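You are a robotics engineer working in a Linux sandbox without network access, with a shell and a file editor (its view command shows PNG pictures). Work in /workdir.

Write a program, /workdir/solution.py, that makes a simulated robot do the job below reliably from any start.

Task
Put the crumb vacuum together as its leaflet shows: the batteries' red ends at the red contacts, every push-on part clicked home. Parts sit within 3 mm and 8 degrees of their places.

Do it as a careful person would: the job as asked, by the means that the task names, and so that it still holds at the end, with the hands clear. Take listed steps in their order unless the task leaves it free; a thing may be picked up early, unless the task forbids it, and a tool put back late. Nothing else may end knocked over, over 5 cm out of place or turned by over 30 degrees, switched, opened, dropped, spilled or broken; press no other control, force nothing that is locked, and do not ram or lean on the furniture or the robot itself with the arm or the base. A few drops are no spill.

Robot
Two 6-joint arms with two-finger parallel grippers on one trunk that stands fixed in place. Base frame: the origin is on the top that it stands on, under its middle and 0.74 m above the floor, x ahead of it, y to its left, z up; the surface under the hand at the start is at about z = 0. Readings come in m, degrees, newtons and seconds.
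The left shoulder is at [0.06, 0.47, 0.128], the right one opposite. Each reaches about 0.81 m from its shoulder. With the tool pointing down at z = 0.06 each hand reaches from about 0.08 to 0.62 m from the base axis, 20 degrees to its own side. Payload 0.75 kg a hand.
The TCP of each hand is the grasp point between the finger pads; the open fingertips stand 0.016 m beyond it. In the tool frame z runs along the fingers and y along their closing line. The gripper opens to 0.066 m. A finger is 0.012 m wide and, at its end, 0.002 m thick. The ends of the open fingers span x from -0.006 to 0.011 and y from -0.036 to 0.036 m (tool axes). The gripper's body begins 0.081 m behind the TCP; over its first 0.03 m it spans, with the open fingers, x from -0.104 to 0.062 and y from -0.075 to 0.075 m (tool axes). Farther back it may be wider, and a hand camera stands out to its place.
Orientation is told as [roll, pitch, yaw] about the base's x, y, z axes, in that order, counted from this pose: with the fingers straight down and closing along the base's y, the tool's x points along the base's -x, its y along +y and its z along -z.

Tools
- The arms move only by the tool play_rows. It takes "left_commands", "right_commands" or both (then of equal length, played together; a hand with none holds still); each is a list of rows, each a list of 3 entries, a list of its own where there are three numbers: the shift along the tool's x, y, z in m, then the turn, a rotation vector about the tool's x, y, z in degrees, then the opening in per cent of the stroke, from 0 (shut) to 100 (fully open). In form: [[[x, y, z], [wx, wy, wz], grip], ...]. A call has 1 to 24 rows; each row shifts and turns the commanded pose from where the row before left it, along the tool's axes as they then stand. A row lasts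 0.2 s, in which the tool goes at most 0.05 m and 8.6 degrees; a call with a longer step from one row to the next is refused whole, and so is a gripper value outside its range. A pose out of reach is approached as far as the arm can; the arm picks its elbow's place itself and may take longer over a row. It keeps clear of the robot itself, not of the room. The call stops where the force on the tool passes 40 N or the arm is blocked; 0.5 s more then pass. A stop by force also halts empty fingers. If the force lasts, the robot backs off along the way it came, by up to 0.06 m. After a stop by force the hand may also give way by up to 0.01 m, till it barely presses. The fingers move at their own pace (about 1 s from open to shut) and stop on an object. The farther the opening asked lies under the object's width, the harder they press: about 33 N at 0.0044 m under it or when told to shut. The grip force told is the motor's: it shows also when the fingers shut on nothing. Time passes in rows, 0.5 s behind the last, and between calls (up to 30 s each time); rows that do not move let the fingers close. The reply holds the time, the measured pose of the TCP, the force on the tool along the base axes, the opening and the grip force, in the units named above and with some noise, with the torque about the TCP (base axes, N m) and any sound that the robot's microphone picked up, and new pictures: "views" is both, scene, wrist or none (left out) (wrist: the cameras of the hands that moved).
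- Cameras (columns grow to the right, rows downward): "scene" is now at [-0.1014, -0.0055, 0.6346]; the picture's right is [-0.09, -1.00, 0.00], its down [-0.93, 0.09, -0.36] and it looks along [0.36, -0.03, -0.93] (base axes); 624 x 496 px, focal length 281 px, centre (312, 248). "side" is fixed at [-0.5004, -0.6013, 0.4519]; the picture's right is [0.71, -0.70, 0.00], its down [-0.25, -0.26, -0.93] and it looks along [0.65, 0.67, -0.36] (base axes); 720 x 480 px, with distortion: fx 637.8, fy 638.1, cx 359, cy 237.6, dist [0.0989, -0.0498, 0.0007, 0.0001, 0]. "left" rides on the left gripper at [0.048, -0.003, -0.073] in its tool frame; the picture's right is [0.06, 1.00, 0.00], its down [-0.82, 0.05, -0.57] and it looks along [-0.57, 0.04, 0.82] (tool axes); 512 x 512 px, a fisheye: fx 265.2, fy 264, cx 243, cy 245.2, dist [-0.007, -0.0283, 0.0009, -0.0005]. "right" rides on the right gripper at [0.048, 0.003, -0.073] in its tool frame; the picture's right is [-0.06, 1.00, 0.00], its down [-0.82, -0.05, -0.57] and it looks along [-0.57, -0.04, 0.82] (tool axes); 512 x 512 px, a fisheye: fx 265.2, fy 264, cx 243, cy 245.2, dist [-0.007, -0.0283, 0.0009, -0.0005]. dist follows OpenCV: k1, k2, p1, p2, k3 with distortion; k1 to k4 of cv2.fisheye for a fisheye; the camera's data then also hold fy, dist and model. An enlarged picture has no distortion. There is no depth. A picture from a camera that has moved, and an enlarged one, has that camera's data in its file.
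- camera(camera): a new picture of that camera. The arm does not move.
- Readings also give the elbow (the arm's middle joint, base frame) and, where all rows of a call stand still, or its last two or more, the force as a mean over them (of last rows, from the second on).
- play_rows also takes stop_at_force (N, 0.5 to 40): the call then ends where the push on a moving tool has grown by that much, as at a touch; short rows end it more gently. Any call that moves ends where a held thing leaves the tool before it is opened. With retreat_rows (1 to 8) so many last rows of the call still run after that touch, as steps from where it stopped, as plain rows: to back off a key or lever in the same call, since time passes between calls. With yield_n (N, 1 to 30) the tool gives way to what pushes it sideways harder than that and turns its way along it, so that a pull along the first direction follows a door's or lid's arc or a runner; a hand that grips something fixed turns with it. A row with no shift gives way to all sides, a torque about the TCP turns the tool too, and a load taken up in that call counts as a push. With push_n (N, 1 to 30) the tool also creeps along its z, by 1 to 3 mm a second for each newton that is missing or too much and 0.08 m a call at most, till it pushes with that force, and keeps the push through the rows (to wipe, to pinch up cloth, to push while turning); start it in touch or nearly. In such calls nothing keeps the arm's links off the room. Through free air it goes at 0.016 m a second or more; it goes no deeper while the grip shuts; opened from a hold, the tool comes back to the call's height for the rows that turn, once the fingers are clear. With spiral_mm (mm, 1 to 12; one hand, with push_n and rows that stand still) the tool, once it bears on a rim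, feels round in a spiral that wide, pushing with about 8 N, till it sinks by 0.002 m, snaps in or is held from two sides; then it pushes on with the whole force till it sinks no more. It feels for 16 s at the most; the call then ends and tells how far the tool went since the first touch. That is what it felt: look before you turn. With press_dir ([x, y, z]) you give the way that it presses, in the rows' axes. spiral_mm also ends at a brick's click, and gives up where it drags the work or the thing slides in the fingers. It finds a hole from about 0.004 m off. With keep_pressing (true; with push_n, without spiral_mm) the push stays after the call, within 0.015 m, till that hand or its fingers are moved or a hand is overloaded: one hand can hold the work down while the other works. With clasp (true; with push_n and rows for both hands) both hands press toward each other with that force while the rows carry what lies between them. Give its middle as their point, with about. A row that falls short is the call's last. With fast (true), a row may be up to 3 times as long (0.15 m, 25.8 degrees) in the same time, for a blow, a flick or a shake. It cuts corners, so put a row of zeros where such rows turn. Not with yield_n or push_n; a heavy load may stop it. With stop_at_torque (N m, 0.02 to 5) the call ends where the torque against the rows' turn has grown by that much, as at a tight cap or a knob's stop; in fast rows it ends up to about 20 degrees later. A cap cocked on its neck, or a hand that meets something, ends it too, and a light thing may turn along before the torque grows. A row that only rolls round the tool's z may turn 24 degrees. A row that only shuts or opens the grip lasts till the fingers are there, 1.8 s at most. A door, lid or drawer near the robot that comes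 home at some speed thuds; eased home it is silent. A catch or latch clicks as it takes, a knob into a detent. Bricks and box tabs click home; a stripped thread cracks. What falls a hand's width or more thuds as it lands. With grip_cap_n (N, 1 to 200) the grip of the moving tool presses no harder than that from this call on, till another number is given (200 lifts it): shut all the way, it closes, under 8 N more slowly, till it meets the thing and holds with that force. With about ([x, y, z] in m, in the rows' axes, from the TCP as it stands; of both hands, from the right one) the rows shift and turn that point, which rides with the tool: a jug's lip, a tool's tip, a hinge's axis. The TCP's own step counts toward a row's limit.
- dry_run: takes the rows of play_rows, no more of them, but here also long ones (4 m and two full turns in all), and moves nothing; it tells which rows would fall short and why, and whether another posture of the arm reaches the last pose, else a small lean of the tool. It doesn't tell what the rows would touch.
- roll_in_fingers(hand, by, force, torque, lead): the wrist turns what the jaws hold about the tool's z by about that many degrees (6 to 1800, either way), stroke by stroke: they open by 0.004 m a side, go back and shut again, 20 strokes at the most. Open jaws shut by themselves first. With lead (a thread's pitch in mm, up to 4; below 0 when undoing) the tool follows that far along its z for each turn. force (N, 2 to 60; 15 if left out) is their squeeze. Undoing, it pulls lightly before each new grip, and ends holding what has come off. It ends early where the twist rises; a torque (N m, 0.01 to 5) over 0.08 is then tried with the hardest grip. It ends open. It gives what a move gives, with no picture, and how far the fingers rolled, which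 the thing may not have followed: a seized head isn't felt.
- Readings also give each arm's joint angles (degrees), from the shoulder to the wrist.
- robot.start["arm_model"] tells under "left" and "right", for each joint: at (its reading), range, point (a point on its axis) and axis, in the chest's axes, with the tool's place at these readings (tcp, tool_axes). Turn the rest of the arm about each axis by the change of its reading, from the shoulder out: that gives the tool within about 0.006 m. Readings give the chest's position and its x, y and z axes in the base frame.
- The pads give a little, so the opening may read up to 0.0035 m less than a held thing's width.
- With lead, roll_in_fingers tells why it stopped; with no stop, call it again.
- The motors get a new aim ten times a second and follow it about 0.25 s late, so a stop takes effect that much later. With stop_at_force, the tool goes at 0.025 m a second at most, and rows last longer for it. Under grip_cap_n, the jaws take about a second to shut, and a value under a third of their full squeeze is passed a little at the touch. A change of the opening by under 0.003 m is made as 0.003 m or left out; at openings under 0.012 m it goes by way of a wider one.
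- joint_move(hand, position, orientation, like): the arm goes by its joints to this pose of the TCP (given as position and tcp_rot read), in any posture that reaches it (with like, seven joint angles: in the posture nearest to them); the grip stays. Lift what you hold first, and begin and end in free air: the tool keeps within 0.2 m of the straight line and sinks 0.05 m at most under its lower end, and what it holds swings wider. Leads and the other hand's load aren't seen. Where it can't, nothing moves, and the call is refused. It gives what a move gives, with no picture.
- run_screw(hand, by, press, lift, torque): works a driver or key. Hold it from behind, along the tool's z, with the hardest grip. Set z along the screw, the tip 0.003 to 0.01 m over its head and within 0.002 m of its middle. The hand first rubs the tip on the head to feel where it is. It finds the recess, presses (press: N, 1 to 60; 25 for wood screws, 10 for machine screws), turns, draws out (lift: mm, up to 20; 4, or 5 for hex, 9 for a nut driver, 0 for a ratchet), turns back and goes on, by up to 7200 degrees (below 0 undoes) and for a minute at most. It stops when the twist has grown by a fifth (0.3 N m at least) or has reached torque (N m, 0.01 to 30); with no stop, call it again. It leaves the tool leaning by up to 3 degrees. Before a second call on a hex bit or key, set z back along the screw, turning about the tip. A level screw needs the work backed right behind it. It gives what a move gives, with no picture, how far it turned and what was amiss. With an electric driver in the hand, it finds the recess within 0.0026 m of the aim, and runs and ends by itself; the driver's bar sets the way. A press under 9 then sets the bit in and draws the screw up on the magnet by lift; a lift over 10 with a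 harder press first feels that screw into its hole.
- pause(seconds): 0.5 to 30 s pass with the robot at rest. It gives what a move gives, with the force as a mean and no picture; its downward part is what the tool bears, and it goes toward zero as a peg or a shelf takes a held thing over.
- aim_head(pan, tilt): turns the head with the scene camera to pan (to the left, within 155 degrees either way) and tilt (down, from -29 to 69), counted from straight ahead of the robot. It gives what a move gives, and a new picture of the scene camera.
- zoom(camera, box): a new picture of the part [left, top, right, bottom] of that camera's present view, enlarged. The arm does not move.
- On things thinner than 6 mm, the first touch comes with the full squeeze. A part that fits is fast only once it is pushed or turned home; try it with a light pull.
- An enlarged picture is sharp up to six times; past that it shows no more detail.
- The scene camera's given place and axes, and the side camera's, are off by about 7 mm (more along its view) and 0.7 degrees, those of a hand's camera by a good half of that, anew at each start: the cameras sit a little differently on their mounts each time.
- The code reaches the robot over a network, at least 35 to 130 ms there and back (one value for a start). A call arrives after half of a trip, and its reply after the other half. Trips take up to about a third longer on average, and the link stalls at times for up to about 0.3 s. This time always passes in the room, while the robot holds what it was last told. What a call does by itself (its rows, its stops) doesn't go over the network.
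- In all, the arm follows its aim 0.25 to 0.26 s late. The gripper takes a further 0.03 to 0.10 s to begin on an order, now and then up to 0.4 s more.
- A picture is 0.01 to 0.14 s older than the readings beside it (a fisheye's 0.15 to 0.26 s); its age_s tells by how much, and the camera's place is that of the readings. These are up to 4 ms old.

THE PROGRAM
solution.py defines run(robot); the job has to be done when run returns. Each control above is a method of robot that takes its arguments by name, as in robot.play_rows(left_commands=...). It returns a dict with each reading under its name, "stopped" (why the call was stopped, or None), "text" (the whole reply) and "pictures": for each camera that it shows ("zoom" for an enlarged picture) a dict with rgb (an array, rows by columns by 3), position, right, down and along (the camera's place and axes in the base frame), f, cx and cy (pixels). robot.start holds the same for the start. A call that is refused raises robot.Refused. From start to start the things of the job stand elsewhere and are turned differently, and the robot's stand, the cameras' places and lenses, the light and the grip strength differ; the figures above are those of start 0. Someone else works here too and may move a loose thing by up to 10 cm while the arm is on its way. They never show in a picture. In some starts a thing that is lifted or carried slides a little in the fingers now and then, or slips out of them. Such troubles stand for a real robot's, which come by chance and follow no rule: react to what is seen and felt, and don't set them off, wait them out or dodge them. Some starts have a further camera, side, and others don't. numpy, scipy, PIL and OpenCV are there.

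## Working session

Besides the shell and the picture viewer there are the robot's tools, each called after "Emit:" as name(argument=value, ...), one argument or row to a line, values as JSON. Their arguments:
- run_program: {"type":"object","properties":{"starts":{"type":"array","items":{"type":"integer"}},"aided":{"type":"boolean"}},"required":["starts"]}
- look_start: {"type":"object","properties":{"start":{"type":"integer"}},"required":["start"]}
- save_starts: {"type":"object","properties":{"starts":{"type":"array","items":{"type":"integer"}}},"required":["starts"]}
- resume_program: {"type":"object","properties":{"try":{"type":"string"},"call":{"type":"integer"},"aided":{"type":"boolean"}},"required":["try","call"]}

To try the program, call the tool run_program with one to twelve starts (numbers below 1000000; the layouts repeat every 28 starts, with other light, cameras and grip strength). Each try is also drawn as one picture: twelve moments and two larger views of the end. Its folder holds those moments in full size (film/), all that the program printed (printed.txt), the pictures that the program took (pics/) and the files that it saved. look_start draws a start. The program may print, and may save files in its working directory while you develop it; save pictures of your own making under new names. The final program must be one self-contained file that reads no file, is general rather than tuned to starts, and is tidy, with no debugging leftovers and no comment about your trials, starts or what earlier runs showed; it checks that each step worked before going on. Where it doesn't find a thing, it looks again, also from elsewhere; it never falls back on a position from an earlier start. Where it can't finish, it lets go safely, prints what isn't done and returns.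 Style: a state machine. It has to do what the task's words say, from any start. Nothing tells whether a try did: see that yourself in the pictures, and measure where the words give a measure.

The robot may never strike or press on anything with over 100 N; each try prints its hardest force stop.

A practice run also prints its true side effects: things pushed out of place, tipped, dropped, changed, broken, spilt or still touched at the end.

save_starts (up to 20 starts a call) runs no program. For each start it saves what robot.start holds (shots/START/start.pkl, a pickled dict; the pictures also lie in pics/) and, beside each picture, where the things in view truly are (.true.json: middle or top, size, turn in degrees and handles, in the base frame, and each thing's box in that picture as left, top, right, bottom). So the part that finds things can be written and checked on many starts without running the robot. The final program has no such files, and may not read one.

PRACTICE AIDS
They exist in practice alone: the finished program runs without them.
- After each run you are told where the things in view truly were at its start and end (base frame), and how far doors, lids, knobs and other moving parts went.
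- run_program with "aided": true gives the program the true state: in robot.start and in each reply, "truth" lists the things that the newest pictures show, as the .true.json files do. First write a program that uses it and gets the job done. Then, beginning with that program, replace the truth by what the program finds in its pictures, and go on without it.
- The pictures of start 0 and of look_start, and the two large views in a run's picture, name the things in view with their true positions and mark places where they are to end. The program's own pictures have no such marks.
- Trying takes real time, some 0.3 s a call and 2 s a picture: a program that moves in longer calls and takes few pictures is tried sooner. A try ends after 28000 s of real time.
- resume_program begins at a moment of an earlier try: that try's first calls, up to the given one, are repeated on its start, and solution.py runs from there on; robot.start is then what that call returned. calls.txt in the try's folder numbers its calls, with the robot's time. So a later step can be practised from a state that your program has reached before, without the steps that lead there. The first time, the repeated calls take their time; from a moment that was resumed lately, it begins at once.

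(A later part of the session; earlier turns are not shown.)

```bash
cd /workdir && cat src/e_arm.py
```

```text
# ---------------------------------------------------------------- the arms

STROKE = 66 * MM
TIP = np.array([5.3, 0, 15.4]) * MM                        # middle of the fingers' ends, tool frame
FINGER_EDGES = np.array([[(9.5, 0, 15.5), (1, 0, 15.1)], [(-1.4, 0.2, 12.4), (-21.1, 5.7, -41.1)],
                         [(9.2, 3.0, 13.5), (17.1, 19.1, -24.8)]]) * MM
FINGER = np.array([(11, 0, 15.6), (-0.5, 0, 15.2), (11, 2, 15.6), (-0.5, 2, 15.2), (-29, 6.7, -61), (-29, 34, -61),
                   (21, 5, -35), (20, 24, -35)]) * MM
KNUCKLE = np.array([(x, y, z) for x, z in ((25, -38), (31, -46), (31, -58), (-29, -61), (-29, -80), (31, -80))
                    for y in (5, 34)]) * MM
FRICTION = np.array([0.2, 0.6, 0.48, 0.12, 0.22, 0.33])    # degrees by which a turning joint trails
STIFFNESS = np.array([400, 400, 290, 10, 10, 10])            # N m per radian
SAG = np.array([0, -0.6, -0.3, 0, 0, 0])
OFFSET_SPREAD = np.array([1.5, 0.8, 0.8, 2.5, 1.5, 2.5])   # degrees by which the joints' readings may be off
# How far the hand stands out, in mm, at some distances behind the fingers' ends: toward the camera,
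# away from it, and sideways from each finger's inner face.
HAND_BACK, HAND_FRONT, HAND_REAR, HAND_SIDE = np.array(
    [(0, 11, 0.5, 2), (50, 21, 19, 24), (53, 31, 20, 34), (86, 31, 29, 34), (87, 62, 104, 75)]).T * MM


class Setback(Exception):
    """A step didn't go as planned."""


def both_fingers(points, width):
    """Points given on one finger, for each of the two at this opening."""
    return [(points + (0, width / 2, 0)) * (1, side, 1) for side in (-1, 1)]


def clearance(tool, opening, points, spread=0.0):
    """How far the hand keeps off the points, each of which may lie up to spread to one side."""
    x, y, z = apply(inverse(tool), points).T
    front, rear, side = (np.interp(TIP[2] - z, HAND_BACK, out) for out in (HAND_FRONT, HAND_REAR, HAND_SIDE))
    beside = np.max([x - front, -x - rear, np.abs(y) - np.minimum(side + opening / 2, HAND_SIDE[-1])], 0)
    return float(np.min(np.maximum(beside - spread, z - TIP[2]), initial=1.0))


class Chain:
    """The joints of one arm, in degrees."""

    def __init__(self, start, side):
        model = start['arm_model'][side]
        chest = pose(nearest_rotation(np.transpose(start['chest axes'])), start['chest position'])
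        self.real = [k for k, axis in enumerate(model['axis']) if any(axis)]
        self.axes = unit(np.array(model['axis'])[self.real]) @ chest[:3, :3].T
        self.points = apply(chest, np.array(model['point'])[self.real])
        self.rest = np.array(model['at'])[self.real]
        self.limits = np.array(model['range'])[self.real]
        self.tool = chest @ pose(nearest_rotation(np.transpose(model['tool_axes'])), model['tcp'])
        self.shoulder = self.points[1]

    def motion(self, q):
        """The tool's pose, and how it shifts and turns for a degree of each joint."""
        T, axes, points = np.eye(4), [], []
        for axis, point, angle in zip(self.axes, self.points, np.radians(q - self.rest)):
            axes.append(T[:3, :3] @ axis)
            points.append(T[:3, :3] @ point + T[:3, 3])
            R = rotation_by(axis * angle)
            T = T @ pose(R, point - R @ point)
        T = T @ self.tool
        return T, np.radians(np.vstack([np.cross(axes, T[:3, 3] - np.array(points)).T, np.transpose(axes)]))

    def place(self, q):
        return self.motion(q)[0]

    def solve(self, goal, q):
        """The joint angles nearest to q that come closest to the goal."""
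        for _ in range(25):
            T, J = self.motion(q)
            miss = np.concatenate([(goal - T)[:3, 3], rotation_vector(goal[:3, :3] @ T[:3, :3].T)])
            if np.abs(miss).max() < 1e-5:
                break
            step = np.linalg.solve(J.T @ J + 1e-10 * np.eye(6), J.T @ miss)
            q = q + step / max(1, np.abs(step).max() / 25)
        return q

    def posture(self, goal):
        """The joint angles for the goal with the wrist bent the usual way, or None if it is out of reach."""
        wrist = apply(goal, (0, 0, -0.2))
        swing = wrap(heading(wrist - self.shoulder) - heading(self.points[4] - self.shoulder))
        q = np.array([wrap(self.rest[0] + swing * self.axes[0][2]), 10, 100, 0, 70, 0])
        q = max((q + (0, 0, 0, 0, 0, roll) for roll in (-135, -45, 45, 135)),
                key=lambda q: np.trace(self.place(q)[:3, :3].T @ goal[:3, :3]))
        q = wrap(self.solve(goal, q))
        inside = np.all((q > self.limits[:, 0] + 5) & (q < self.limits[:, 1] - 5)) and q[4] > 8 and abs(q[3]) < 110
        return q if inside and np.abs(self.place(q) - goal).max() < 1e-3 else None


class Arm:
    """One arm with its hand and camera.  Its poses are true ones: the readings, put right by
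    what the camera has seen of things whose height and tilt are known."""

    def __init__(self, robot, side):
        self.robot, self.side = robot, side
        self.chain = Chain(robot.start, side)
        self.offsets, self.sightings = np.zeros(6), []
        self.lens = robot.start['pictures'][side]
        self.mount = self.given_mount = None
        self.opening, self.clicked = STROKE, False
        self.trim, self.sense = SAG.copy(), np.zeros(6)
        self.read(robot.start)
        self.command, self.aim = self.chain.place(self.joints), self.joints

    # ---- readings

    def read(self, reply):
        told = pose(from_rpy(reply[self.side + '_tcp_rot']), reply[self.side + '_position'])
        self.joints = self.chain.solve(told, np.array(reply[self.side + '_joint angles'])[self.chain.real])
        self.width = reply[self.side + '_gripper_width']
        self.force = np.array(reply[self.side + '_wrist_force'])
        self.clicked = self.clicked or 'click' in reply['text']
        dev_read(self, reply)  #DEV
        return reply

    @property
    def tool(self):
        return self.chain.place(self.joints + self.offsets)

    @property
    def goal(self):
        """Where the tool was last told to be."""
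        return self.chain.place(self.aim + self.offsets)

    def facing(self, point, swing=0.0):
        """The fingers straight down over a point, the camera on the shoulder's side, then swung round."""
        return from_rpy([0, 0, heading(point - self.chain.shoulder) + swing])

    # ---- moving

    def course(self, goals, step):
        """Joint readings along straight lines through the goals."""
        q, course = self.aim + self.offsets, []
        for goal in goals:
            start, first = self.chain.place(q), q
            near = np.abs(goal - start)[:3, :3].max() < 0.15 and np.abs(goal - start)[:3, 3].max() < 0.1
            last = self.chain.solve(goal, q) if near else self.chain.posture(goal)
            if last is None:
                raise Setback(f'the {self.side} hand cannot reach a pose')
            way = (goal - start)[:3, 3]
            n = int(max(np.linalg.norm(way) / step, np.abs(last - first).max() / 7) + 1)
            for share in np.arange(1, n + 1) / n:
                R = self.chain.place(first + share * (last - first))[:3, :3]
                q = self.chain.solve(pose(R, start[:3, 3] + share * way), q)
                course.append(q - self.offsets)
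        return course

    def row(self, start, end):
        step = inverse(start) @ end
        return [step[:3, 3].tolist(), np.degrees(rotation_vector(step[:3, :3])).tolist(), 100 * self.opening / STROKE]

    def reaches(self, goals):
        """Whether the robot can go through the goals without meeting itself."""
        try:
            course = self.course(goals, 0.08)
        except Setback:
            return False
        places = [self.command] + [self.chain.place(q) for q in course[::-1][::len(course) // 24 + 1][::-1]]
        rows = [self.row(a, b) for a, b in zip(places, places[1:])]
        try:
            return 'fall short' not in self.robot.dry_run(**{self.side + '_commands': rows})['text']
        except self.robot.Refused:
            return False

    def rows_to(self, q):
        """Rows that take the commanded pose to these joint angles."""
        command = self.chain.place(q)
        step = inverse(self.command) @ command
        spin = rotation_vector(step[:3, :3])
        n = int(max(np.linalg.norm(step[:3, 3]) / 0.049, np.degrees(np.linalg.norm(spin)) / 8.5) + 1)
        places = [self.command @ pose(rotation_by(spin * k / n), step[:3, 3] * k / n) for k in range(n + 1)]
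        self.command = command
        return [self.row(a, b) for a, b in zip(places, places[1:])]

    def follow(self, course, stay=False, lean=0.0):
        """Plays joint readings, each joint led by as much as friction makes it trail.  Where the arm is
        to stay, the lead ends once it is there, or it would creep on."""
        rows = []
        for q in list(course) + [course[-1]] * 2 * stay:
            self.sense = np.where(np.abs(q - self.aim) > 0.02, np.sign(q - self.aim), self.sense)
            self.aim = q
            rows += self.rows_to(q + self.trim + self.sense * FRICTION + lean)
        if stay:
            rows += self.rows_to(self.aim + self.trim)
        for k in range(0, len(rows), 24):
            self.play(rows[k:k + 24])

    def play(self, rows, **options):
        reply = self.read(self.robot.play_rows(**{self.side + '_commands': rows}, **options))
        if reply['stopped'] or 'out of reach' in reply['text']:
            self.anchor()
            raise Setback(reply['stopped'] or f'the {self.side} hand fell short')
        return reply

    def anchor(self):
        """Makes the place where the tool stands its commanded pose."""
        self.aim, self.command = self.joints, self.chain.place(self.joints)
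        self.sense = np.zeros(6)
        try:
            self.read(self.robot.joint_move(hand=self.side, position=self.command[:3, 3].tolist(),
                                            orientation=to_rpy(self.command[:3, :3]).tolist()))
        except self.robot.Refused:
            pass

    def go(self, *goals, step=0.03, stay=False):
        self.follow(self.course(goals, step), stay)

    def rise(self, height, step=0.012):
        self.go(moved(self.goal, height * UP), step=step, stay=True)

    def arrive(self, goal, point=TIP, onward=-UP, within=0.7 * MM):
        """Brings a point of the tool exactly to the goal, with every joint already turning the way that
        it will turn as the tool goes onward, so that it keeps its line."""
        self.go(moved(goal, -onward * 8 * MM), step=0.02)
        q = self.chain.solve(goal, self.aim + self.offsets)
        ahead = self.chain.solve(moved(goal, onward * 10 * MM), q) - q
        sense = np.where(np.abs(ahead) > 0.1, np.sign(ahead), (1, 1, 1, 1, 1, 1))
        back = -0.8 * ahead - sense * FRICTION * 0.8
        for gain in (1.0, 0.7, 0.6, 0.5, 0.5):
            self.follow([q - self.offsets + back * share for share in (1.0, 1.0, 0.6, 0.25, 0.0)], stay=True)
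            miss = apply(self.tool, point) - apply(goal, point)
            if (np.linalg.norm(miss - onward * (miss @ onward)) < within and abs(miss @ onward) < 1.5 * MM
                    and np.abs(self.tool - goal)[:3, :3].max() < 0.009):
                break
            self.trim += gain * np.clip(self.aim - self.joints, -1.5, 1.5)

    def press(self, goal, point, force):
        """Aims at the goal and leans on the soft joints, so that a point of the tool bears straight down."""
        q = self.chain.solve(goal, self.aim + self.offsets)
        J = np.degrees(self.chain.motion(q)[1])
        lever = J[:3] + np.cross(J[3:].T, goal[:3, :3] @ point).T
        self.follow([q - self.offsets], lean=np.degrees(-force * lever[2] / STIFFNESS))

    def grip(self, opening):
        self.opening = float(np.clip(opening, 0, STROKE))
        self.play([self.row(self.command, self.command)] * 2)

    # ---- seeing

    def look(self, point=None, radius=1.0):
        """A picture from the hand's camera, enlarged round the point if that gains detail."""
        picture = None
        if point is not None:
            whole = View(self.lens, self.tool @ self.mount)
            middle, half = whole.project(point), max(radius * whole.pixels_per_metre(point), 45)
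            box = np.clip([middle - half, middle + half], 0, whole.width - 1).ravel()
            if half < 125 and min(box[2:] - box[:2]) > half:
                picture = self.robot.zoom(camera=self.side, box=[int(b) for b in box])['pictures']['zoom']
        if picture is None:
            picture = self.robot.camera(camera=self.side)['pictures'][self.side]
        self.joints = self.chain.solve(camera_pose(picture) @ inverse(self.given_mount), self.joints)
        view = View(picture, self.tool @ self.mount)
        for corners in both_fingers(FINGER, self.width) + both_fingers(KNUCKLE, self.width):
            view.hide(apply(self.tool, corners))
        return view

    def find_fingers(self):
        """Learns how the camera sits on the hand from the outlines of the fingers at two openings."""
        shots = []
        for opening in (0.4 * STROKE, STROKE):
            self.grip(opening)
            picture = self.play([self.row(self.command, self.command)], views='wrist')['pictures'][self.side]
            given = self.given_mount = inverse(self.chain.place(self.joints)) @ camera_pose(picture)
            lines = np.concatenate(both_fingers(FINGER_EDGES, self.width))
            shots.append((View(picture, given), *along_lines(lines, 1.2 * MM)))
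        steps = np.arange(-12, 12.1, 1.0) * MM
        shifts = np.stack(np.meshgrid(steps[3:-3], steps[3:-3], steps[::2]), -1).reshape(-1, 3)
        score = 0
        for view, points, tangents in shots:
            normals = drawn(view, np.eye(4), points[::4], tangents[::4])[1]
            pixels = view.project(points[::4] - (shifts @ given[:3, :3].T)[:, None])
            score = score + np.tanh(view.contrast(pixels, normals * 1.5) / 0.6).mean(1)
        x = np.concatenate([shifts[score.argmax()], np.zeros(3)])
        spread = np.concatenate([np.array([2.5, 2.5, 4]) * MM, np.radians([0.3] * 3)])

        def seen(view, points, x):
            view.T = given @ pose(rotation_by(x[3:]), x[:3])
            return view.project(points)

        for reach in (6, 4, 3, 2, 2):
            normal, side = np.diag(spread ** -2), -x / spread ** 2
            for view, points, tangents in shots:
                J = np.stack([seen(view, points, x + e * 1e-5) - seen(view, points, x) for e in np.eye(6)], -1) / 1e-5
                pixels, normals = drawn(view, np.eye(4), points, tangents)
                way, strength = nearest_edges(view, pixels, normals, reach)
                J = (J * normals[..., None]).sum(1)
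                Jw = J.T * strength / (1 + (way / (0.4 * reach)) ** 2) ** 2
                normal, side = normal + Jw @ J, side + Jw @ way
            x = x + np.linalg.solve(normal, side)
        self.mount = given @ pose(rotation_by(x[3:]), x[:3])

    def learn(self, mark, seen, place, doubt):
        """Takes in a fit of an upright thing and puts the joints' readings right.  All fits with the same
        mark show one spot, which lies at place to within doubt (mm along each axis)."""
        self.sightings.append((mark, self.joints, inverse(self.tool) @ seen.T, np.array(place), np.array(doubt) * MM))
        marks = list({s[0]: s for s in self.sightings}.values())
        x = np.concatenate([self.offsets] + [s[3] for s in marks])
        prior = np.concatenate([np.zeros(6)] + [s[3] for s in marks])
        spread = np.concatenate([OFFSET_SPREAD] + [s[4] for s in marks])
        scale = np.array([0.6 * MM] * 3 + [np.radians(0.5)] * 2)
        for width in (50, 10, 4, 3, 3):
            normal, side = np.diag(spread ** -2), (prior - x) / spread ** 2
            for name, q, held, _, _ in self.sightings:
                k = 6 + 3 * [s[0] for s in marks].index(name)
                tool, motion = self.chain.motion(q + x[:6])
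                T, J = tool @ held, np.zeros((5, len(x)))
                J[:3, :6] = motion[:3] + np.cross(motion[3:].T, (T - tool)[:3, 3]).T
                J[3:, :6] = np.cross(motion[3:].T, T[:3, 2]).T[:2]
                J[:3, k:k + 3] = -np.eye(3)
                miss = np.concatenate([x[k:k + 3] - T[:3, 3], -T[:2, 2]]) / scale
                weight = 1 / (1 + miss @ miss / width ** 2)
                J = J / scale[:, None]
                normal, side = normal + weight * J.T @ J, side + weight * J.T @ miss
            x = x + np.linalg.solve(normal, side)
        self.offsets = x[:6]
        return self.tool @ self.sightings[-1][2]
```

```bash
cd /workdir && cat src/f_scene.py src/g_steps.py
```

```text
# ---------------------------------------------------------------- the scene

# Tints, as log ratios to the table's colour: brightness, red against green, blue against green;
# then how much the brightness varies.
ORANGE, RED = (-0.27, 0.46, -0.55, 0.25), (-0.5, 0.75, 0.04, 0.3)
BLUE, TEAL = (-0.4, -0.3, 0.45, 0.25), (-0.4, -0.77, 0.09, 0.25)
WHITE, GREY, DARK = (0.25, -0.03, 0.08, 0.15), (-0.33, -0.03, 0.11, 0.2), (-0.7, -0.05, 0.08, 0.45)
WORK_AREA = ((-0.07, 0.38), (-0.52, 0.46))


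def likeness(tones, tint):
    """How well tones, counted from the table's, agree with a tint: from 0 to 1."""
    told = np.stack([tones.mean(-1), tones[..., 0] - tones[..., 1], tones[..., 2] - tones[..., 1]], -1)
    spread = (tint[3], 0.04 + 0.25 * abs(tint[1]), 0.04 + 0.25 * abs(tint[2]))
    return np.exp(-0.5 * (((told - tint[:3]) / spread) ** 2).sum(-1))


def standing(shape):
    return [shift(z=-shape.bottom)]


def on_its_side(shape):
    return [lying(shape.radius * UP, yaw) @ shift(z=-shape.middle[2]) for yaw in range(0, 360, 12)]


class Part:
    """A thing of the job.  patches: (tint, radius, height) of rings on it, in mm, by which it is told from
    others; rests: the poses that it can take on a floor at the origin.  T is where the head last saw it."""

    def __init__(self, name, shape, patches, rests):
        self.name, self.shape, self.rests = name, shape, rests
        self.patches = [(tint, circle(r * MM, z * MM)) for tint, r, z in patches]
        self.surface = shape.surface()
        self.T = None

    def middle(self, T=None):
        return apply(self.T if T is None else T, self.shape.middle)

    def overlaps(self, T, other):
        return apart(self.middle(T), other.middle()) < 0.8 * (self.shape.radius + other.shape.radius)


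class Scene:
    """What the head camera has seen of the table."""

    def __init__(self, robot):
        self.robot = robot
        self.lens = robot.start['pictures']['scene']
        self.views, self.trays, self.table = [], {}, None

    def zoom(self, xs, ys):
        whole = View(self.lens, camera_pose(self.lens))
        corners = whole.project([(x, y, z) for x in xs for y in ys for z in (0, 0.05)])
        box = np.clip([corners.min(0), corners.max(0)], 0, (whole.width - 1, whole.height - 1))
        picture = self.robot.zoom(camera='scene', box=[int(b) for b in box.ravel()])['pictures']['zoom']
        return View(picture, camera_pose(picture))

    def photograph(self):
        """Takes enlarged pictures of the table's middle and sides, and finds the trays in them."""
        xs, (right, left) = WORK_AREA
        self.views = [self.zoom(xs, ys) for ys in ((-0.22, 0.22), (0.02, left), (right, -0.04))]
        bare = [(x, y, 0) for x in np.arange(0.06, 0.34, 0.01) for y in np.arange(-0.09, 0.1, 0.01)]
        self.table = np.median(self.views[0].sample(self.views[0].tone, self.views[0].project(bare)), 0)
        for side, view, y in (('left', self.views[1], 0.24), ('right', self.views[2], -0.24)):
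            starts = [upright((0.16, y, 0), yaw) for yaw in np.arange(-20, 20.1, 2)]
            found = max((fit(view, TRAYS[side], T, (10, 10, 0, 0, 3), reach=3 * MM)
                         for T in best_matches(view, TRAYS[side], starts, 0.1)), key=lambda f: f.support)
            note('tray', side, found.support, found.T[:3, 3], heading(found.T[:, 0]))  #DEV
            if found.support > 0.3:
                self.trays[side] = found.T

    def floor(self, point):
        """The height of the table or tray under a point."""
        inside = [np.all(np.abs(apply(inverse(T), point)[:2]) < (0.133, 0.128)) for T in self.trays.values()]
        return TRAY_FLOOR * any(inside)

    def tinted(self, view, part, T):
        """How well the picture's colours agree with the part lying at T."""
        return min((np.median(likeness(view.sample(view.tone, view.project(apply(T, ring))) - self.table, tint))
                    for tint, ring in part.patches), default=1.0)

    def find(self, part, others, rests=None):
        """Looks for a part all over the table, but not where the others are."""
        rests, best, spacing = rests or part.rests, Fit(None), 0.05
        spots = np.array([(x, y, 0) for x in np.arange(*WORK_AREA[0], spacing) + spacing / 2
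                          for y in np.arange(*WORK_AREA[1], spacing) + spacing / 2])
        nearest = np.argmin([np.abs(v.project(spots)[:, 0] / v.width - 0.5) for v in self.views], 0)
        for k, view in enumerate(self.views):
            here = spots[nearest == k]
            for tint, ring in part.patches:
                window = (int((spacing + 2 * ring[0, 0]) * view.pixels_per_metre(spots.mean(0))),) * 2
                amount = cv2.blur((likeness(view.tone - self.table, tint) > 0.3).astype(np.float32), window)
                if len(here):
                    here = here[view.sample(amount, view.project(here + part.middle(rests[0]))) > 0.01]

            def wanted(T):
                free = apart(part.middle(T), (0, 0)) > 0.05 + 0.8 * part.shape.radius
                return (free and self.tinted(view, part, T) > 0.1
                        and not any(part.overlaps(T, other) for other in others))

            starts = [moved(rest, spot + self.floor(spot) * UP) for spot in here for rest in rests]
            if starts:
                found = search(view, part.shape, starts, 0.6 * spacing, (10, 10, 1, 3, 0), keep=6, wanted=wanted)
                note('  find', part.name, k, len(here), found.support, found.T[:3, 3], self.tinted(view, part, found.T))  #DEV
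                if found.support > best.support and wanted(found.T):
                    best = found
        part.T = best.T if best.support > 0.45 else None
        return part.T is not None


# ---------------------------------------------------------------- the leaflet's steps

def from_above(height, yaws=range(0, 360, 15)):
    """Grips on a standing part with the fingers' ends at a height in mm: poses of the tool in the part's frame."""
    return [upright(height * MM * UP, yaw) @ pose(TOOL_DOWN) @ shift(*-TIP) for yaw in yaws]


def across(along, depth, yaw, lean=0):
    """A grip across a lying part, the fingers' ends so many mm along its axis and under it.  At yaw 0 the
    camera is toward the part's bottom; a lean takes the wrist away from the camera's side."""
    turned = pose(from_rpy([0, 0, yaw]) @ turn([0, 1, 0], lean), np.array([along, 0, -depth]) * MM)
    return inverse(lying((0, 0, 0), 0)) @ turned @ shift(*-TIP)


class Step:
    """One part put on its base.  Lengths are given in mm.

    seat: the part's pose in the base's frame; entry: how far over the seat it can first touch;
    grips: ways to hold it; width: its thickness there; press: where the fingertips push it home, as
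    (point in its frame, opening), or None if it only lies in place; shut: how far the fingers close on it, if it is soft."""

    def __init__(self, part, side, base, seat, entry, grips, width, press, shut=0):
        self.part, self.side, self.base, self.seat, self.grips = part, side, base, seat, grips
        self.entry, self.width, self.shut = entry * MM, width * MM, shut * MM
        self.press = press and (np.array(press[0]) * MM, press[1] * MM)


def leaflet():
    """The dust pot, and the steps that build the vacuum on it."""
    pot = Part('dust pot', POT, [], standing(POT))
    valve = Part('inlet valve', VALVE, [(ORANGE, 8, 10)], standing(VALVE))
    mesh = Part('mesh filter', FILTER, [(BLUE, 42.3, 8)], standing(FILTER))
    housing = Part('fan housing', HOUSING, [(WHITE, 36, 12)], standing(HOUSING))
    fan = Part('fan wheel', FAN, [(RED, 17, 5)], standing(FAN))
    deck = Part('battery deck', DECK, [(GREY, 42, 14)], standing(DECK))
    motor = Part('motor', MOTOR, [(DARK, 8, 12)], on_its_side(MOTOR) + standing(MOTOR))
    shell = Part('top shell', SHELL, [(TEAL, 36, 30)], standing(SHELL))
    button = Part('push button', BUTTON, [(WHITE, 4, 20)], standing(BUTTON))
    batteries = [
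        Step(Part(name, BATTERY, [(RED, 2, 18), (DARK, 2, -8)], on_its_side(BATTERY)), 'right', deck,
             lying((sign * 28 * MM, 0, 20.9 * MM), sign * 90), 12,
             [across(13, 3.5, 0), across(-13, 3.5, 180)], 14, ((-7, 0, 0), 0))
        for name, sign in (('first battery', 1), ('second battery', -1))]
    return pot, [
        Step(valve, 'left', pot, shift(z=11 * MM), 7, from_above(3), 29.6, ((0, 0, 10), 20), shut=25),
        Step(mesh, 'left', pot, shift(z=29 * MM), 13, from_above(5, (0, 180)), 6, ((0, 0, 12), 0)),
        Step(housing, 'left', pot, shift(z=34 * MM), 8, from_above(13.3), 5, ((0, 0, 20.5), 0)),
        Step(fan, 'left', housing, shift(z=12 * MM), 8.5, from_above(11.5), 14.1, ((0, 0, 17), 8)),
        Step(deck, 'right', housing, shift(z=27 * MM), 5, from_above(17, (0, 180)), 31.2, ((0, 0, 28.9), 26)),
        Step(motor, 'right', deck, shift(z=14 * MM), 18, [across(18, 4, 0, 30)], 24, ((0, 0, 26), 0)),
        *batteries,
        Step(shell, 'right', deck, shift(z=8 * MM), 6, from_above(40), 41.8, ((0, 0, 49.9), 31)),
        Step(button, 'right', shell, shift(z=38 * MM), 12, from_above(13), 22.9, ((0, 0, 20), 0))]
```

```bash
cd /workdir && cat src/h_job.py dev/hooks.py
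```

```text
# ---------------------------------------------------------------- the job

PARKED = {side: pose(TOOL_DOWN, (0.27, y, 0.25)) for side, y in (('left', 0.42), ('right', -0.42))}
FINGER_ROOM = 5 * MM        # between each open finger and the part
GOOD_FIT = 0.42


def at_height(T, z):
    return moved(T, (z - T[2, 3]) * UP)


class Job:
    """The state machine: each state is a method that returns the next one."""

    def __init__(self, robot):
        self.robot, self.scene = robot, Scene(robot)
        self.arms = {side: Arm(robot, side) for side in PARKED}
        self.pot, self.todo = leaflet()
        self.placed = {self.pot: np.eye(4)}     # the parts in place, and their poses in the pot's frame
        self.stack = {}                         # for each hand, the pot's pose as it measured it
        self.drift = {side: np.zeros(3) for side in PARKED}     # from the head's places to each hand's
        self.surveys = 0
        self.found = self.held = self.goal = None

    @property
    def step(self):
        return self.todo[0]

    @property
    def arm(self):
        return self.arms[self.step.side]

    def run(self):
        state = self.prepare
        state = dev_job(self, state)  #DEV
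        while state:
            dev_state(self, state)  #DEV
            state = state()

    # ---- room to move

    def obstacles(self, arm, but=None):
        """Points on all that stands on the table, as this hand would measure them."""
        loose = [step.part for step in self.todo if step.part is not but and step.part.T is not None]
        points = [apply(part.T, part.surface) for part in loose]
        points += [apply(T, TRAYS[side].surface()) for side, T in self.scene.trays.items()]
        stack = self.stack.get(arm.side, moved(self.pot.T, self.drift[arm.side]))
        built = [apply(stack @ T, part.surface) for part, T in self.placed.items()]
        return np.concatenate([p + self.drift[arm.side] for p in points] + built)

    def lifted(self, arm, tool, points, margin=10 * MM, spread=20 * MM):
        """The lowest pose, from this one straight up, at which the hand and its load clear the points."""
        points = points[np.hypot(*(points - tool[:3, 3])[:, :2].T) < 0.25]
        if self.held is not None:
            load = apply(tool @ self.held, self.step.part.surface)
            middle = load.mean(0)
            under = np.hypot(*(points - middle)[:, :2].T) < np.hypot(*(load - middle)[:, :2].T).max() + spread
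            tool = moved(tool, max(points[under, 2].max(initial=TRAY_FLOOR) + margin - load[:, 2].min(), 0) * UP)
        while clearance(tool, arm.opening, points, spread) < margin:
            tool = moved(tool, 4 * MM * UP)
        return tool

    def travel(self, arm, goal):
        """Goes to the goal over all that is in the way, as low as is safe."""
        points = self.obstacles(arm, None if self.held is None else self.step.part)
        line = [arm.goal] + [arm.chain.place(q + arm.offsets) for q in arm.course([goal], 0.04)]
        needed = [self.lifted(arm, T, points)[2, 3] for T in line]
        for least in (0, 0.12, 0.18):
            heights = [max(least, *needed[max(k - 1, 0):k + 2]) for k in range(len(line))]
            path = [at_height(T, z) for T, z in zip(line, heights)] + [goal]
            if arm.reaches(path):
                arm.go(path[0], step=0.015)
                return arm.go(*path[1:], step=0.045, stay=True)
        raise Setback(f'the {arm.side} hand has no way to its goal')

    def park(self, arm):
        if np.abs(arm.goal - PARKED[arm.side]).max() > 0.02:
            self.travel(arm, PARKED[arm.side])

    # ---- measuring with a hand's camera

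    def built(self, arm, but=None):
        """The parts in place, as things that may hide another."""
        return [(part.shape, self.stack[arm.side] @ T) for part, T in self.placed.items() if part is not but]

    def measure(self, arm, part, guess, radius, covers=(), depths=(0,), turns=(0,), slack=(10, 10, 3, 3, 0),
                shapes=None):
        """Fits the part within radius of the guess in a new picture; its height may be off by any of the
        depths (mm) and its heading by any of the turns."""
        view = arm.look(part.middle(guess), part.shape.size + radius)
        middle = part.middle(guess)
        starts = [upright(middle + depth * MM * UP, angle) @ shift(*-middle) @ guess
                  for depth in depths for angle in turns]
        found = max((search(view, shape, starts, radius, slack, covers) for shape in shapes or [part.shape]),
                    key=lambda f: f.support)
        dev_fit(arm, part, view, guess, found, covers)  #DEV
        if found.support < GOOD_FIT:
            raise Setback(f'the {part.name} is not where it was expected')
        return found

    def measure_load(self, arm, radius=4 * MM, depths=(-3, 0, 3)):
        step, shapes = self.step, None
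        if step.shut:
            shares = np.minimum(arm.width / step.width + np.arange(-0.01, 0.045, 0.01), 1)
            shapes = [step.part.shape.squashed(share) for share in np.unique(shares)]
            self.held = self.held @ upright((0, 0, 0), heading(inverse(self.held)[:, 0]))
        found = self.measure(arm, step.part, arm.tool @ self.held, radius, depths=depths, slack=(3, 3, 3, 4, 0),
                             shapes=shapes)
        self.held = inverse(arm.tool) @ found.T

    def measure_base(self, arm, base, radius, depths=(0,)):
        """Measures a part in place, and with it where the whole stack stands."""
        covers = self.built(arm, base)
        if self.held is not None:
            covers.append((self.step.part.shape, arm.tool @ self.held))
        guess = self.stack[arm.side] @ self.placed[base]
        T = self.measure(arm, base, guess, radius, covers, depths, slack=(10, 10, 1.5, 0.7, 0)).T
        if base.shape is DECK:
            turned = wrap(heading(T[:, 0]) - heading(guess[:, 0]), 180) + heading(guess[:, 0])
        else:
            turned = heading(guess[:, 0])
        self.stack[arm.side] = upright(T[:3, 3], turned) @ inverse(self.placed[base])

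    # ---- planning

    def placements(self, held):
        """The tool's poses that put the part, so held, on its seat: the easiest first."""
        arm, step = self.arm, self.step
        seat = self.stack[arm.side] @ self.placed[step.base] @ step.seat
        if tilt_of(seat) > 45:
            down = inverse(held)[:3, 2]
            rolls = [np.degrees(np.arctan2(-down[1], down[0]))]
        else:
            rolls = range(0, 360, 10)
        options = []
        for roll in rolls:
            tool = seat @ upright((0, 0, 0), roll) @ inverse(held)
            q = arm.chain.posture(moved(tool, 0.03 * UP))
            if q is not None:
                leaning = angle_between(tool[:3, 2], -UP) > 45
                options.append((abs(q[4] - 45) + 0.3 * abs(q[5]) if leaning else abs(q[5]), tool))
        return [tool for _, tool in sorted(options, key=lambda option: option[0])]

    def grasps(self, T, grips):
        """The tool's poses that grip the part at T clear of all else: the best first."""
        arm, step = self.arm, self.step
        points, options = self.obstacles(arm, step.part), []
        for grip in grips:
            tool = T @ grip
            q = arm.chain.posture(tool)
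            room = clearance(tool, step.width + 2 * FINGER_ROOM, points)
            if q is not None and room > -2 * MM:
                options.append((abs(q[5]) / 30 - min(room / MM, 5) * 3, tool))
        return [tool for _, tool in sorted(options, key=lambda option: option[0])]

    # ---- the states

    def prepare(self):
        for arm in self.arms.values():
            arm.go(at_height(arm.goal, 0.25), PARKED[arm.side], step=0.045)
            arm.anchor()
            arm.find_fingers()
        return self.survey

    def survey(self):
        """The head finds the pot and the loose parts."""
        if self.surveys:
            for arm in self.arms.values():
                self.park(arm)
        self.surveys += 1
        self.scene.photograph()
        seen = []
        for part in sorted([self.pot] + [step.part for step in self.todo], key=lambda p: (not p.patches, -p.shape.size)):
            if self.scene.find(part, seen):
                seen.append(part)
        dev_survey(self)  #DEV
        return self.calibrate

    def calibrate(self):
        """The hand looks at the pot from several sides, to learn by how much its readings are off."""
        arm = self.arm
        if arm.side in self.stack:
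            return self.locate
        for other in self.arms.values():
            if other is not arm:
                self.park(other)
        base = max(self.placed, key=lambda p: (p.shape.radius > 0.05, self.placed[p][2, 3]))
        guess, depths, radius = self.pot.T @ self.placed[base], range(-15, 16, 5), 0.035
        arm.grip(STROKE)
        for swing, lean in ((0, 0), (-55, 0), (50, 0), (0, -20)):
            R = arm.facing(guess[:3, 3], swing) @ turn([0, 1, 0], lean)
            self.travel(arm, pose(R, apply(guess, base.shape.top * UP) - R @ (0.015, 0, 0.06)))
            found = self.measure(arm, base, guess, radius, depths=depths, slack=(10, 10, 10, 4, 0))
            place = (self.pot.T @ self.placed[base])[:3, 3]
            guess = upright(arm.learn((base, self.surveys), found, place, (8, 8, 0.3))[:3, 3])
            depths, radius = (-4, 0, 4), 0.012
        self.stack[arm.side] = guess @ inverse(self.placed[base])
        self.drift[arm.side] = flat(guess[:3, 3] - place)
        return self.locate

    def locate(self):
        """The hand measures the next part from above."""
        arm, step, part = self.arm, self.step, self.step.part
        guess = moved(part.T, self.drift[arm.side])
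        arm.grip(STROKE)
        tool = self.grasps(guess, step.grips)[0]
        over = pose(arm.facing(part.middle(guess), wrap(heading(-tool[:3, 0]) - heading(tool[:3, 3] - arm.chain.shoulder))))
        over = moved(over, flat(part.middle(guess)) + (0.055 + apply(guess, part.surface)[:, 2].max()) * UP)
        self.travel(arm, self.lifted(arm, over, self.obstacles(arm)))
        turns = (-8, 0, 8) if tilt_of(guess) > 45 else (0,)
        self.found = self.measure(arm, part, guess, 0.022, depths=(-4, 0, 4), turns=turns).T
        self.drift[arm.side] = flat(part.middle(self.found) - part.middle())
        return self.pick

    def pick(self):
        arm, step, part = self.arm, self.step, self.step.part
        grip = next(inverse(self.found) @ tool for tool in self.grasps(self.found, step.grips)
                    if self.placements(inverse(tool) @ self.found) and arm.reaches([moved(tool, 0.04 * UP), tool]))
        tool = self.found @ grip
        over = (apply(self.found, part.surface)[:, 2].max() - apply(tool, TIP)[2] + 8 * MM) * UP
        arm.go(moved(tool, over + 10 * MM * UP), step=0.02)
        arm.arrive(moved(tool, over), within=1.5 * MM)
        self.found = self.measure(arm, part, self.found, 4 * MM).T
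        tool = self.level(self.found, tool @ inverse(grip)) @ grip
        arm.opening = step.width + 2 * FINGER_ROOM
        arm.arrive(moved(tool, over / 2))
        arm.go(tool, step=4 * MM, stay=True)
        note('  at grip', (arm.tool - tool)[:3, 3] / MM, arm.force)  #DEV
        arm.grip(step.shut)
        note('  width', arm.width / MM, (arm.tool - tool)[:3, 3] / MM)  #DEV
        if not step.width - 6 * MM < arm.width < step.width + 1.5 * MM:
            raise Setback(f'the fingers missed the {part.name}')
        self.held = inverse(arm.tool) @ self.level(self.found, tool @ inverse(grip))
        self.held[1, 3] = 0
        arm.rise(0.02, step=5 * MM)
        self.measure_load(arm)
        return self.carry

    def level(self, T, like):
        """The measured pose of a resting part, set level and spun as the other pose is."""
        if tilt_of(T) > 45:
            middle = self.step.part.shape.middle
            return lying(apply(T, middle), heading(T[:, 2])) @ shift(*-middle)
        yaw, period = heading(like[:, 0]), self.step.part.shape.period
        return upright(T[:3, 3], yaw + (wrap(heading(T[:, 0]) - yaw, period) if period == 180 else 0))

    def carry(self):
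        """Takes the part to its base and measures the two against each other."""
        arm, step = self.arm, self.step
        aside = 20 * MM * (step.part.shape.radius > 0.04)
        tool = self.placements(self.held)[0]
        over = moved(tool, step.entry * UP - aside * unit(flat(tool[:3, 0])))
        self.travel(arm, self.lifted(arm, over, self.obstacles(arm, step.part), 6 * MM, 8 * MM))
        self.measure_load(arm)
        self.measure_base(arm, step.base, 0.01, (-3, 0, 3))
        return self.insert

    def insert(self):
        arm, step = self.arm, self.step
        tool = self.placements(self.held)[0]
        arm.go(at_height(tool, max(arm.goal[2, 3], tool[2, 3] + step.entry + 5 * MM)), step=0.015)
        arm.arrive(moved(tool, (step.entry + 2.5 * MM) * UP), self.held[:3, 3], within=0.5 * MM)
        dev_push(self, tool)  #DEV
        self.goal = tool @ self.held
        arm.grip(step.width + 2 * FINGER_ROOM)
        self.held = None
        self.placed[step.part] = inverse(self.stack[arm.side]) @ self.goal
        arm.rise(0.045, step=8 * MM)
        return self.check

    def check(self):
        arm, step = self.arm, self.step
        arm.grip(STROKE)
        found = self.measure(arm, step.part, self.goal, 6 * MM, self.built(arm, step.part), (0, 4, 8),
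                             slack=(5, 5, 5, 5, 0))
        note('  sits', (found.T - self.goal)[:3, 3] / MM, angle_between(found.T[:3, 2], self.goal[:3, 2]))  #DEV
        self.todo.pop(0)
        return self.calibrate if self.todo and not dev_stop(self) else None


def run(robot):
    Job(robot).run()


import pickle, time, traceback
np.set_printoptions(precision=2, suppress=True, linewidth=170)
DEV = dict(log=[], fits=[], truth={}, t=0.0, n=0, surveys=[], snaps=[])
LOG = open('log.txt', 'w')
def note(*a, loud=False):
    line = ' '.join(str(np.round(x, 3)) if isinstance(x, (float, np.floating)) else str(x) for x in a)
    LOG.write(line + '\n'); LOG.flush()
    if loud: print(line)
def dev_read(arm, reply):
    DEV['t'] = reply['time']
    cmd = getattr(arm, 'command', None)
    DEV['log'].append((arm.side, reply['time'], None if cmd is None else arm.chain.solve(cmd, arm.joints), arm.joints, arm.force, reply[arm.side + '_moment'], arm.width, DEV.get('state')))
    extra = [l for l in reply['text'].split('\n') if not any(l.startswith(k) for k in ('time', 'left_', 'right_', 'chest', 'head')) and l.strip()]
    if extra and reply['time'] > 0 and (reply['stopped'] or any(w in reply['text'] for w in ('click', 'thud', 'sound', 'crack', 'reach'))): note('  TEXT', DEV['t'], ' | '.join(extra)[:300])
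class Spy:
    def __init__(s, r): s.r = r
    def __getattr__(s, k):
        f = getattr(s.r, k)
        if not callable(f) or k == 'Refused': return f
        def g(**kw):
            out = f(**kw); DEV['n'] += 1
            if out.get('pictures'): DEV['pic'] = list(out['pictures'].values())[0]
            t = out.get('truth')
            if t: DEV['truth'] = t['things'] if isinstance(t, dict) else t
            return out
        return g
RESUME = None
def dev_pack(x, job):
    if isinstance(x, Part): return ('#part', x.name)
    if isinstance(x, Step): return ('#step', x.part.name)
    if isinstance(x, dict): return ('#dict', [(dev_pack(k, job), dev_pack(v, job)) for k, v in x.items()])
    if isinstance(x, (list, tuple)): return type(x)(dev_pack(v, job) for v in x)
    return x.copy() if isinstance(x, np.ndarray) else x
def dev_unpack(x, parts, steps):
    if isinstance(x, tuple) and len(x) == 2 and isinstance(x[0], str) and x[0][:1] == '#':
        if x[0] == '#dict': return {dev_unpack(k, parts, steps): dev_unpack(v, parts, steps) for k, v in x[1]}
        return (parts if x[0] == '#part' else steps)[x[1]]
    if isinstance(x, (list, tuple)): return type(x)(dev_unpack(v, parts, steps) for v in x)
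    return x
def dev_snapshot(job, state):
    keep = lambda o, skip: dev_pack({k: v for k, v in vars(o).items() if k not in skip}, job)
    return dict(state=state.__name__, call=DEV['n'], t=DEV['t'], job=keep(job, ('robot', 'scene', 'arms')), scene=keep(job.scene, ('robot', 'lens', 'views')),
                arms={s: keep(a, ('robot', 'chain', 'lens')) for s, a in job.arms.items()}, parts={n: keep(p, ('name', 'shape', 'rests', 'patches', 'surface')) for n, p in DEV['parts'].items()})
def dev_job(job, state):
    DEV['job'] = job; steps = {s.part.name: s for s in job.todo}; parts = DEV['parts'] = {n: s.part for n, s in steps.items()}; parts[job.pot.name] = job.pot
    if RESUME is None: return state
    snap = RESUME['snap']; put = lambda o, d: vars(o).update(dev_unpack(d, parts, steps))
    put(job, snap['job']); put(job.scene, snap['scene']); DEV['n'], DEV['t'] = snap['call'], snap['t']
    for s, d in snap['arms'].items(): put(job.arms[s], d)
    for n, d in snap['parts'].items(): put(parts[n], d)
    return getattr(job, snap['state'])
def dev_state(job, state):
    DEV['state'] = state.__name__; DEV['snaps'].append(dev_snapshot(job, state))
    note('== [%d] %s %s t=%.0f call=%d cpu=%.0f' % (len(DEV['snaps']) - 1, state.__name__, job.todo[0].part.name if job.todo else '', DEV['t'], DEV['n'], time.process_time()))
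def true_of(part, near):
    c = [t for t in DEV['truth'] if part.name.split()[-1] in t['name'] and 'centre' in t]
    return min(c, key=lambda t: np.linalg.norm(np.array(t['centre']) - near)) if c else None
def dev_fit(arm, part, view, guess, found, covers):
    t = true_of(part, part.middle(found.T))
    names = {id(v): k for k, v in globals().items() if isinstance(v, Shape)}
    DEV['fits'].append(dict(name=part.name, state=DEV['state'], jpg=cv2.imencode('.png', view.rgb)[1], pic={k: v for k, v in DEV['pic'].items() if k != 'rgb'}, T=view.T, hidden=np.packbits(view.hidden), guess=guess, found=found.T, support=found.support, shape=names[id(part.shape)], covers=[(names[id(s)], T) for s, T in covers], tool=arm.tool, truth=t))
    note('  fit#%d' % (len(DEV['fits']) - 1), part.name, 'sup %.2f n %d' % (found.support, found.count), 'at', part.middle(found.T) / MM, 'd', (part.middle(found.T) - part.middle(guess)) / MM, 'tilt %.1f' % tilt_of(found.T), *(('true', np.array(t['centre']) / MM, t['tilt']) if t else ()))
def dev_survey(job):
    DEV['surveys'].append([dict(rgb=v.rgb, f=v.f[0], cx=v.c[0], cy=v.c[1], position=v.eye, right=v.T[:3, 0], down=v.T[:3, 1], along=v.T[:3, 2]) for v in job.scene.views])
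    for p in [job.pot] + [s.part for s in job.todo]: note('  head', p.name, None if p.T is None else p.middle() / MM)
def dev_stop(job): return len(job.placed) > STOP
def dev_push(job, tool):
    arm, step = job.arm, job.step; arm.clicked = False; P = job.held[:3, 3]
    gap = lambda: (apply(arm.tool, P) - apply(tool, P))
    def tell(z, F): note('  push cmd %.1f F %.0f' % (z / MM, F), 'at', gap() / MM, 'F', arm.force, 'tilt %.1f' % angle_between(arm.tool[:3, 2], tool[:3, 2]), 'w %.1f' % (arm.width / MM), 'CLICK' * arm.clicked)
    z, F = step.entry + 2.5 * MM, 0; tell(z, F)
    while F < 26 and not arm.clicked:
        if gap()[2] - z > 1.5 * MM or z < -2 * MM: F += 3
        else: z -= 2 * MM
        arm.press(moved(tool, z * UP), P, F); tell(z, F)
    arm.press(moved(tool, gap()[2] * UP), P, 0); tell(0, 0)
_run = run
def run(robot):
    spy = Spy(robot)
    if RESUME: spy.start = RESUME['start']
    start = dict(spy.start); start['pictures'] = {k: dict(p, rgb=np.zeros_like(p['rgb'])) for k, p in start['pictures'].items() if k != 'side'}
    try: _run(spy)
    except Exception: note(traceback.format_exc()[-600:], loud=True)
    finally:
        for k in ('job', 'pic', 'parts'): DEV.pop(k, None)
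        DEV['start'] = start
        pickle.dump(DEV, open('data.pkl', 'wb'))
```

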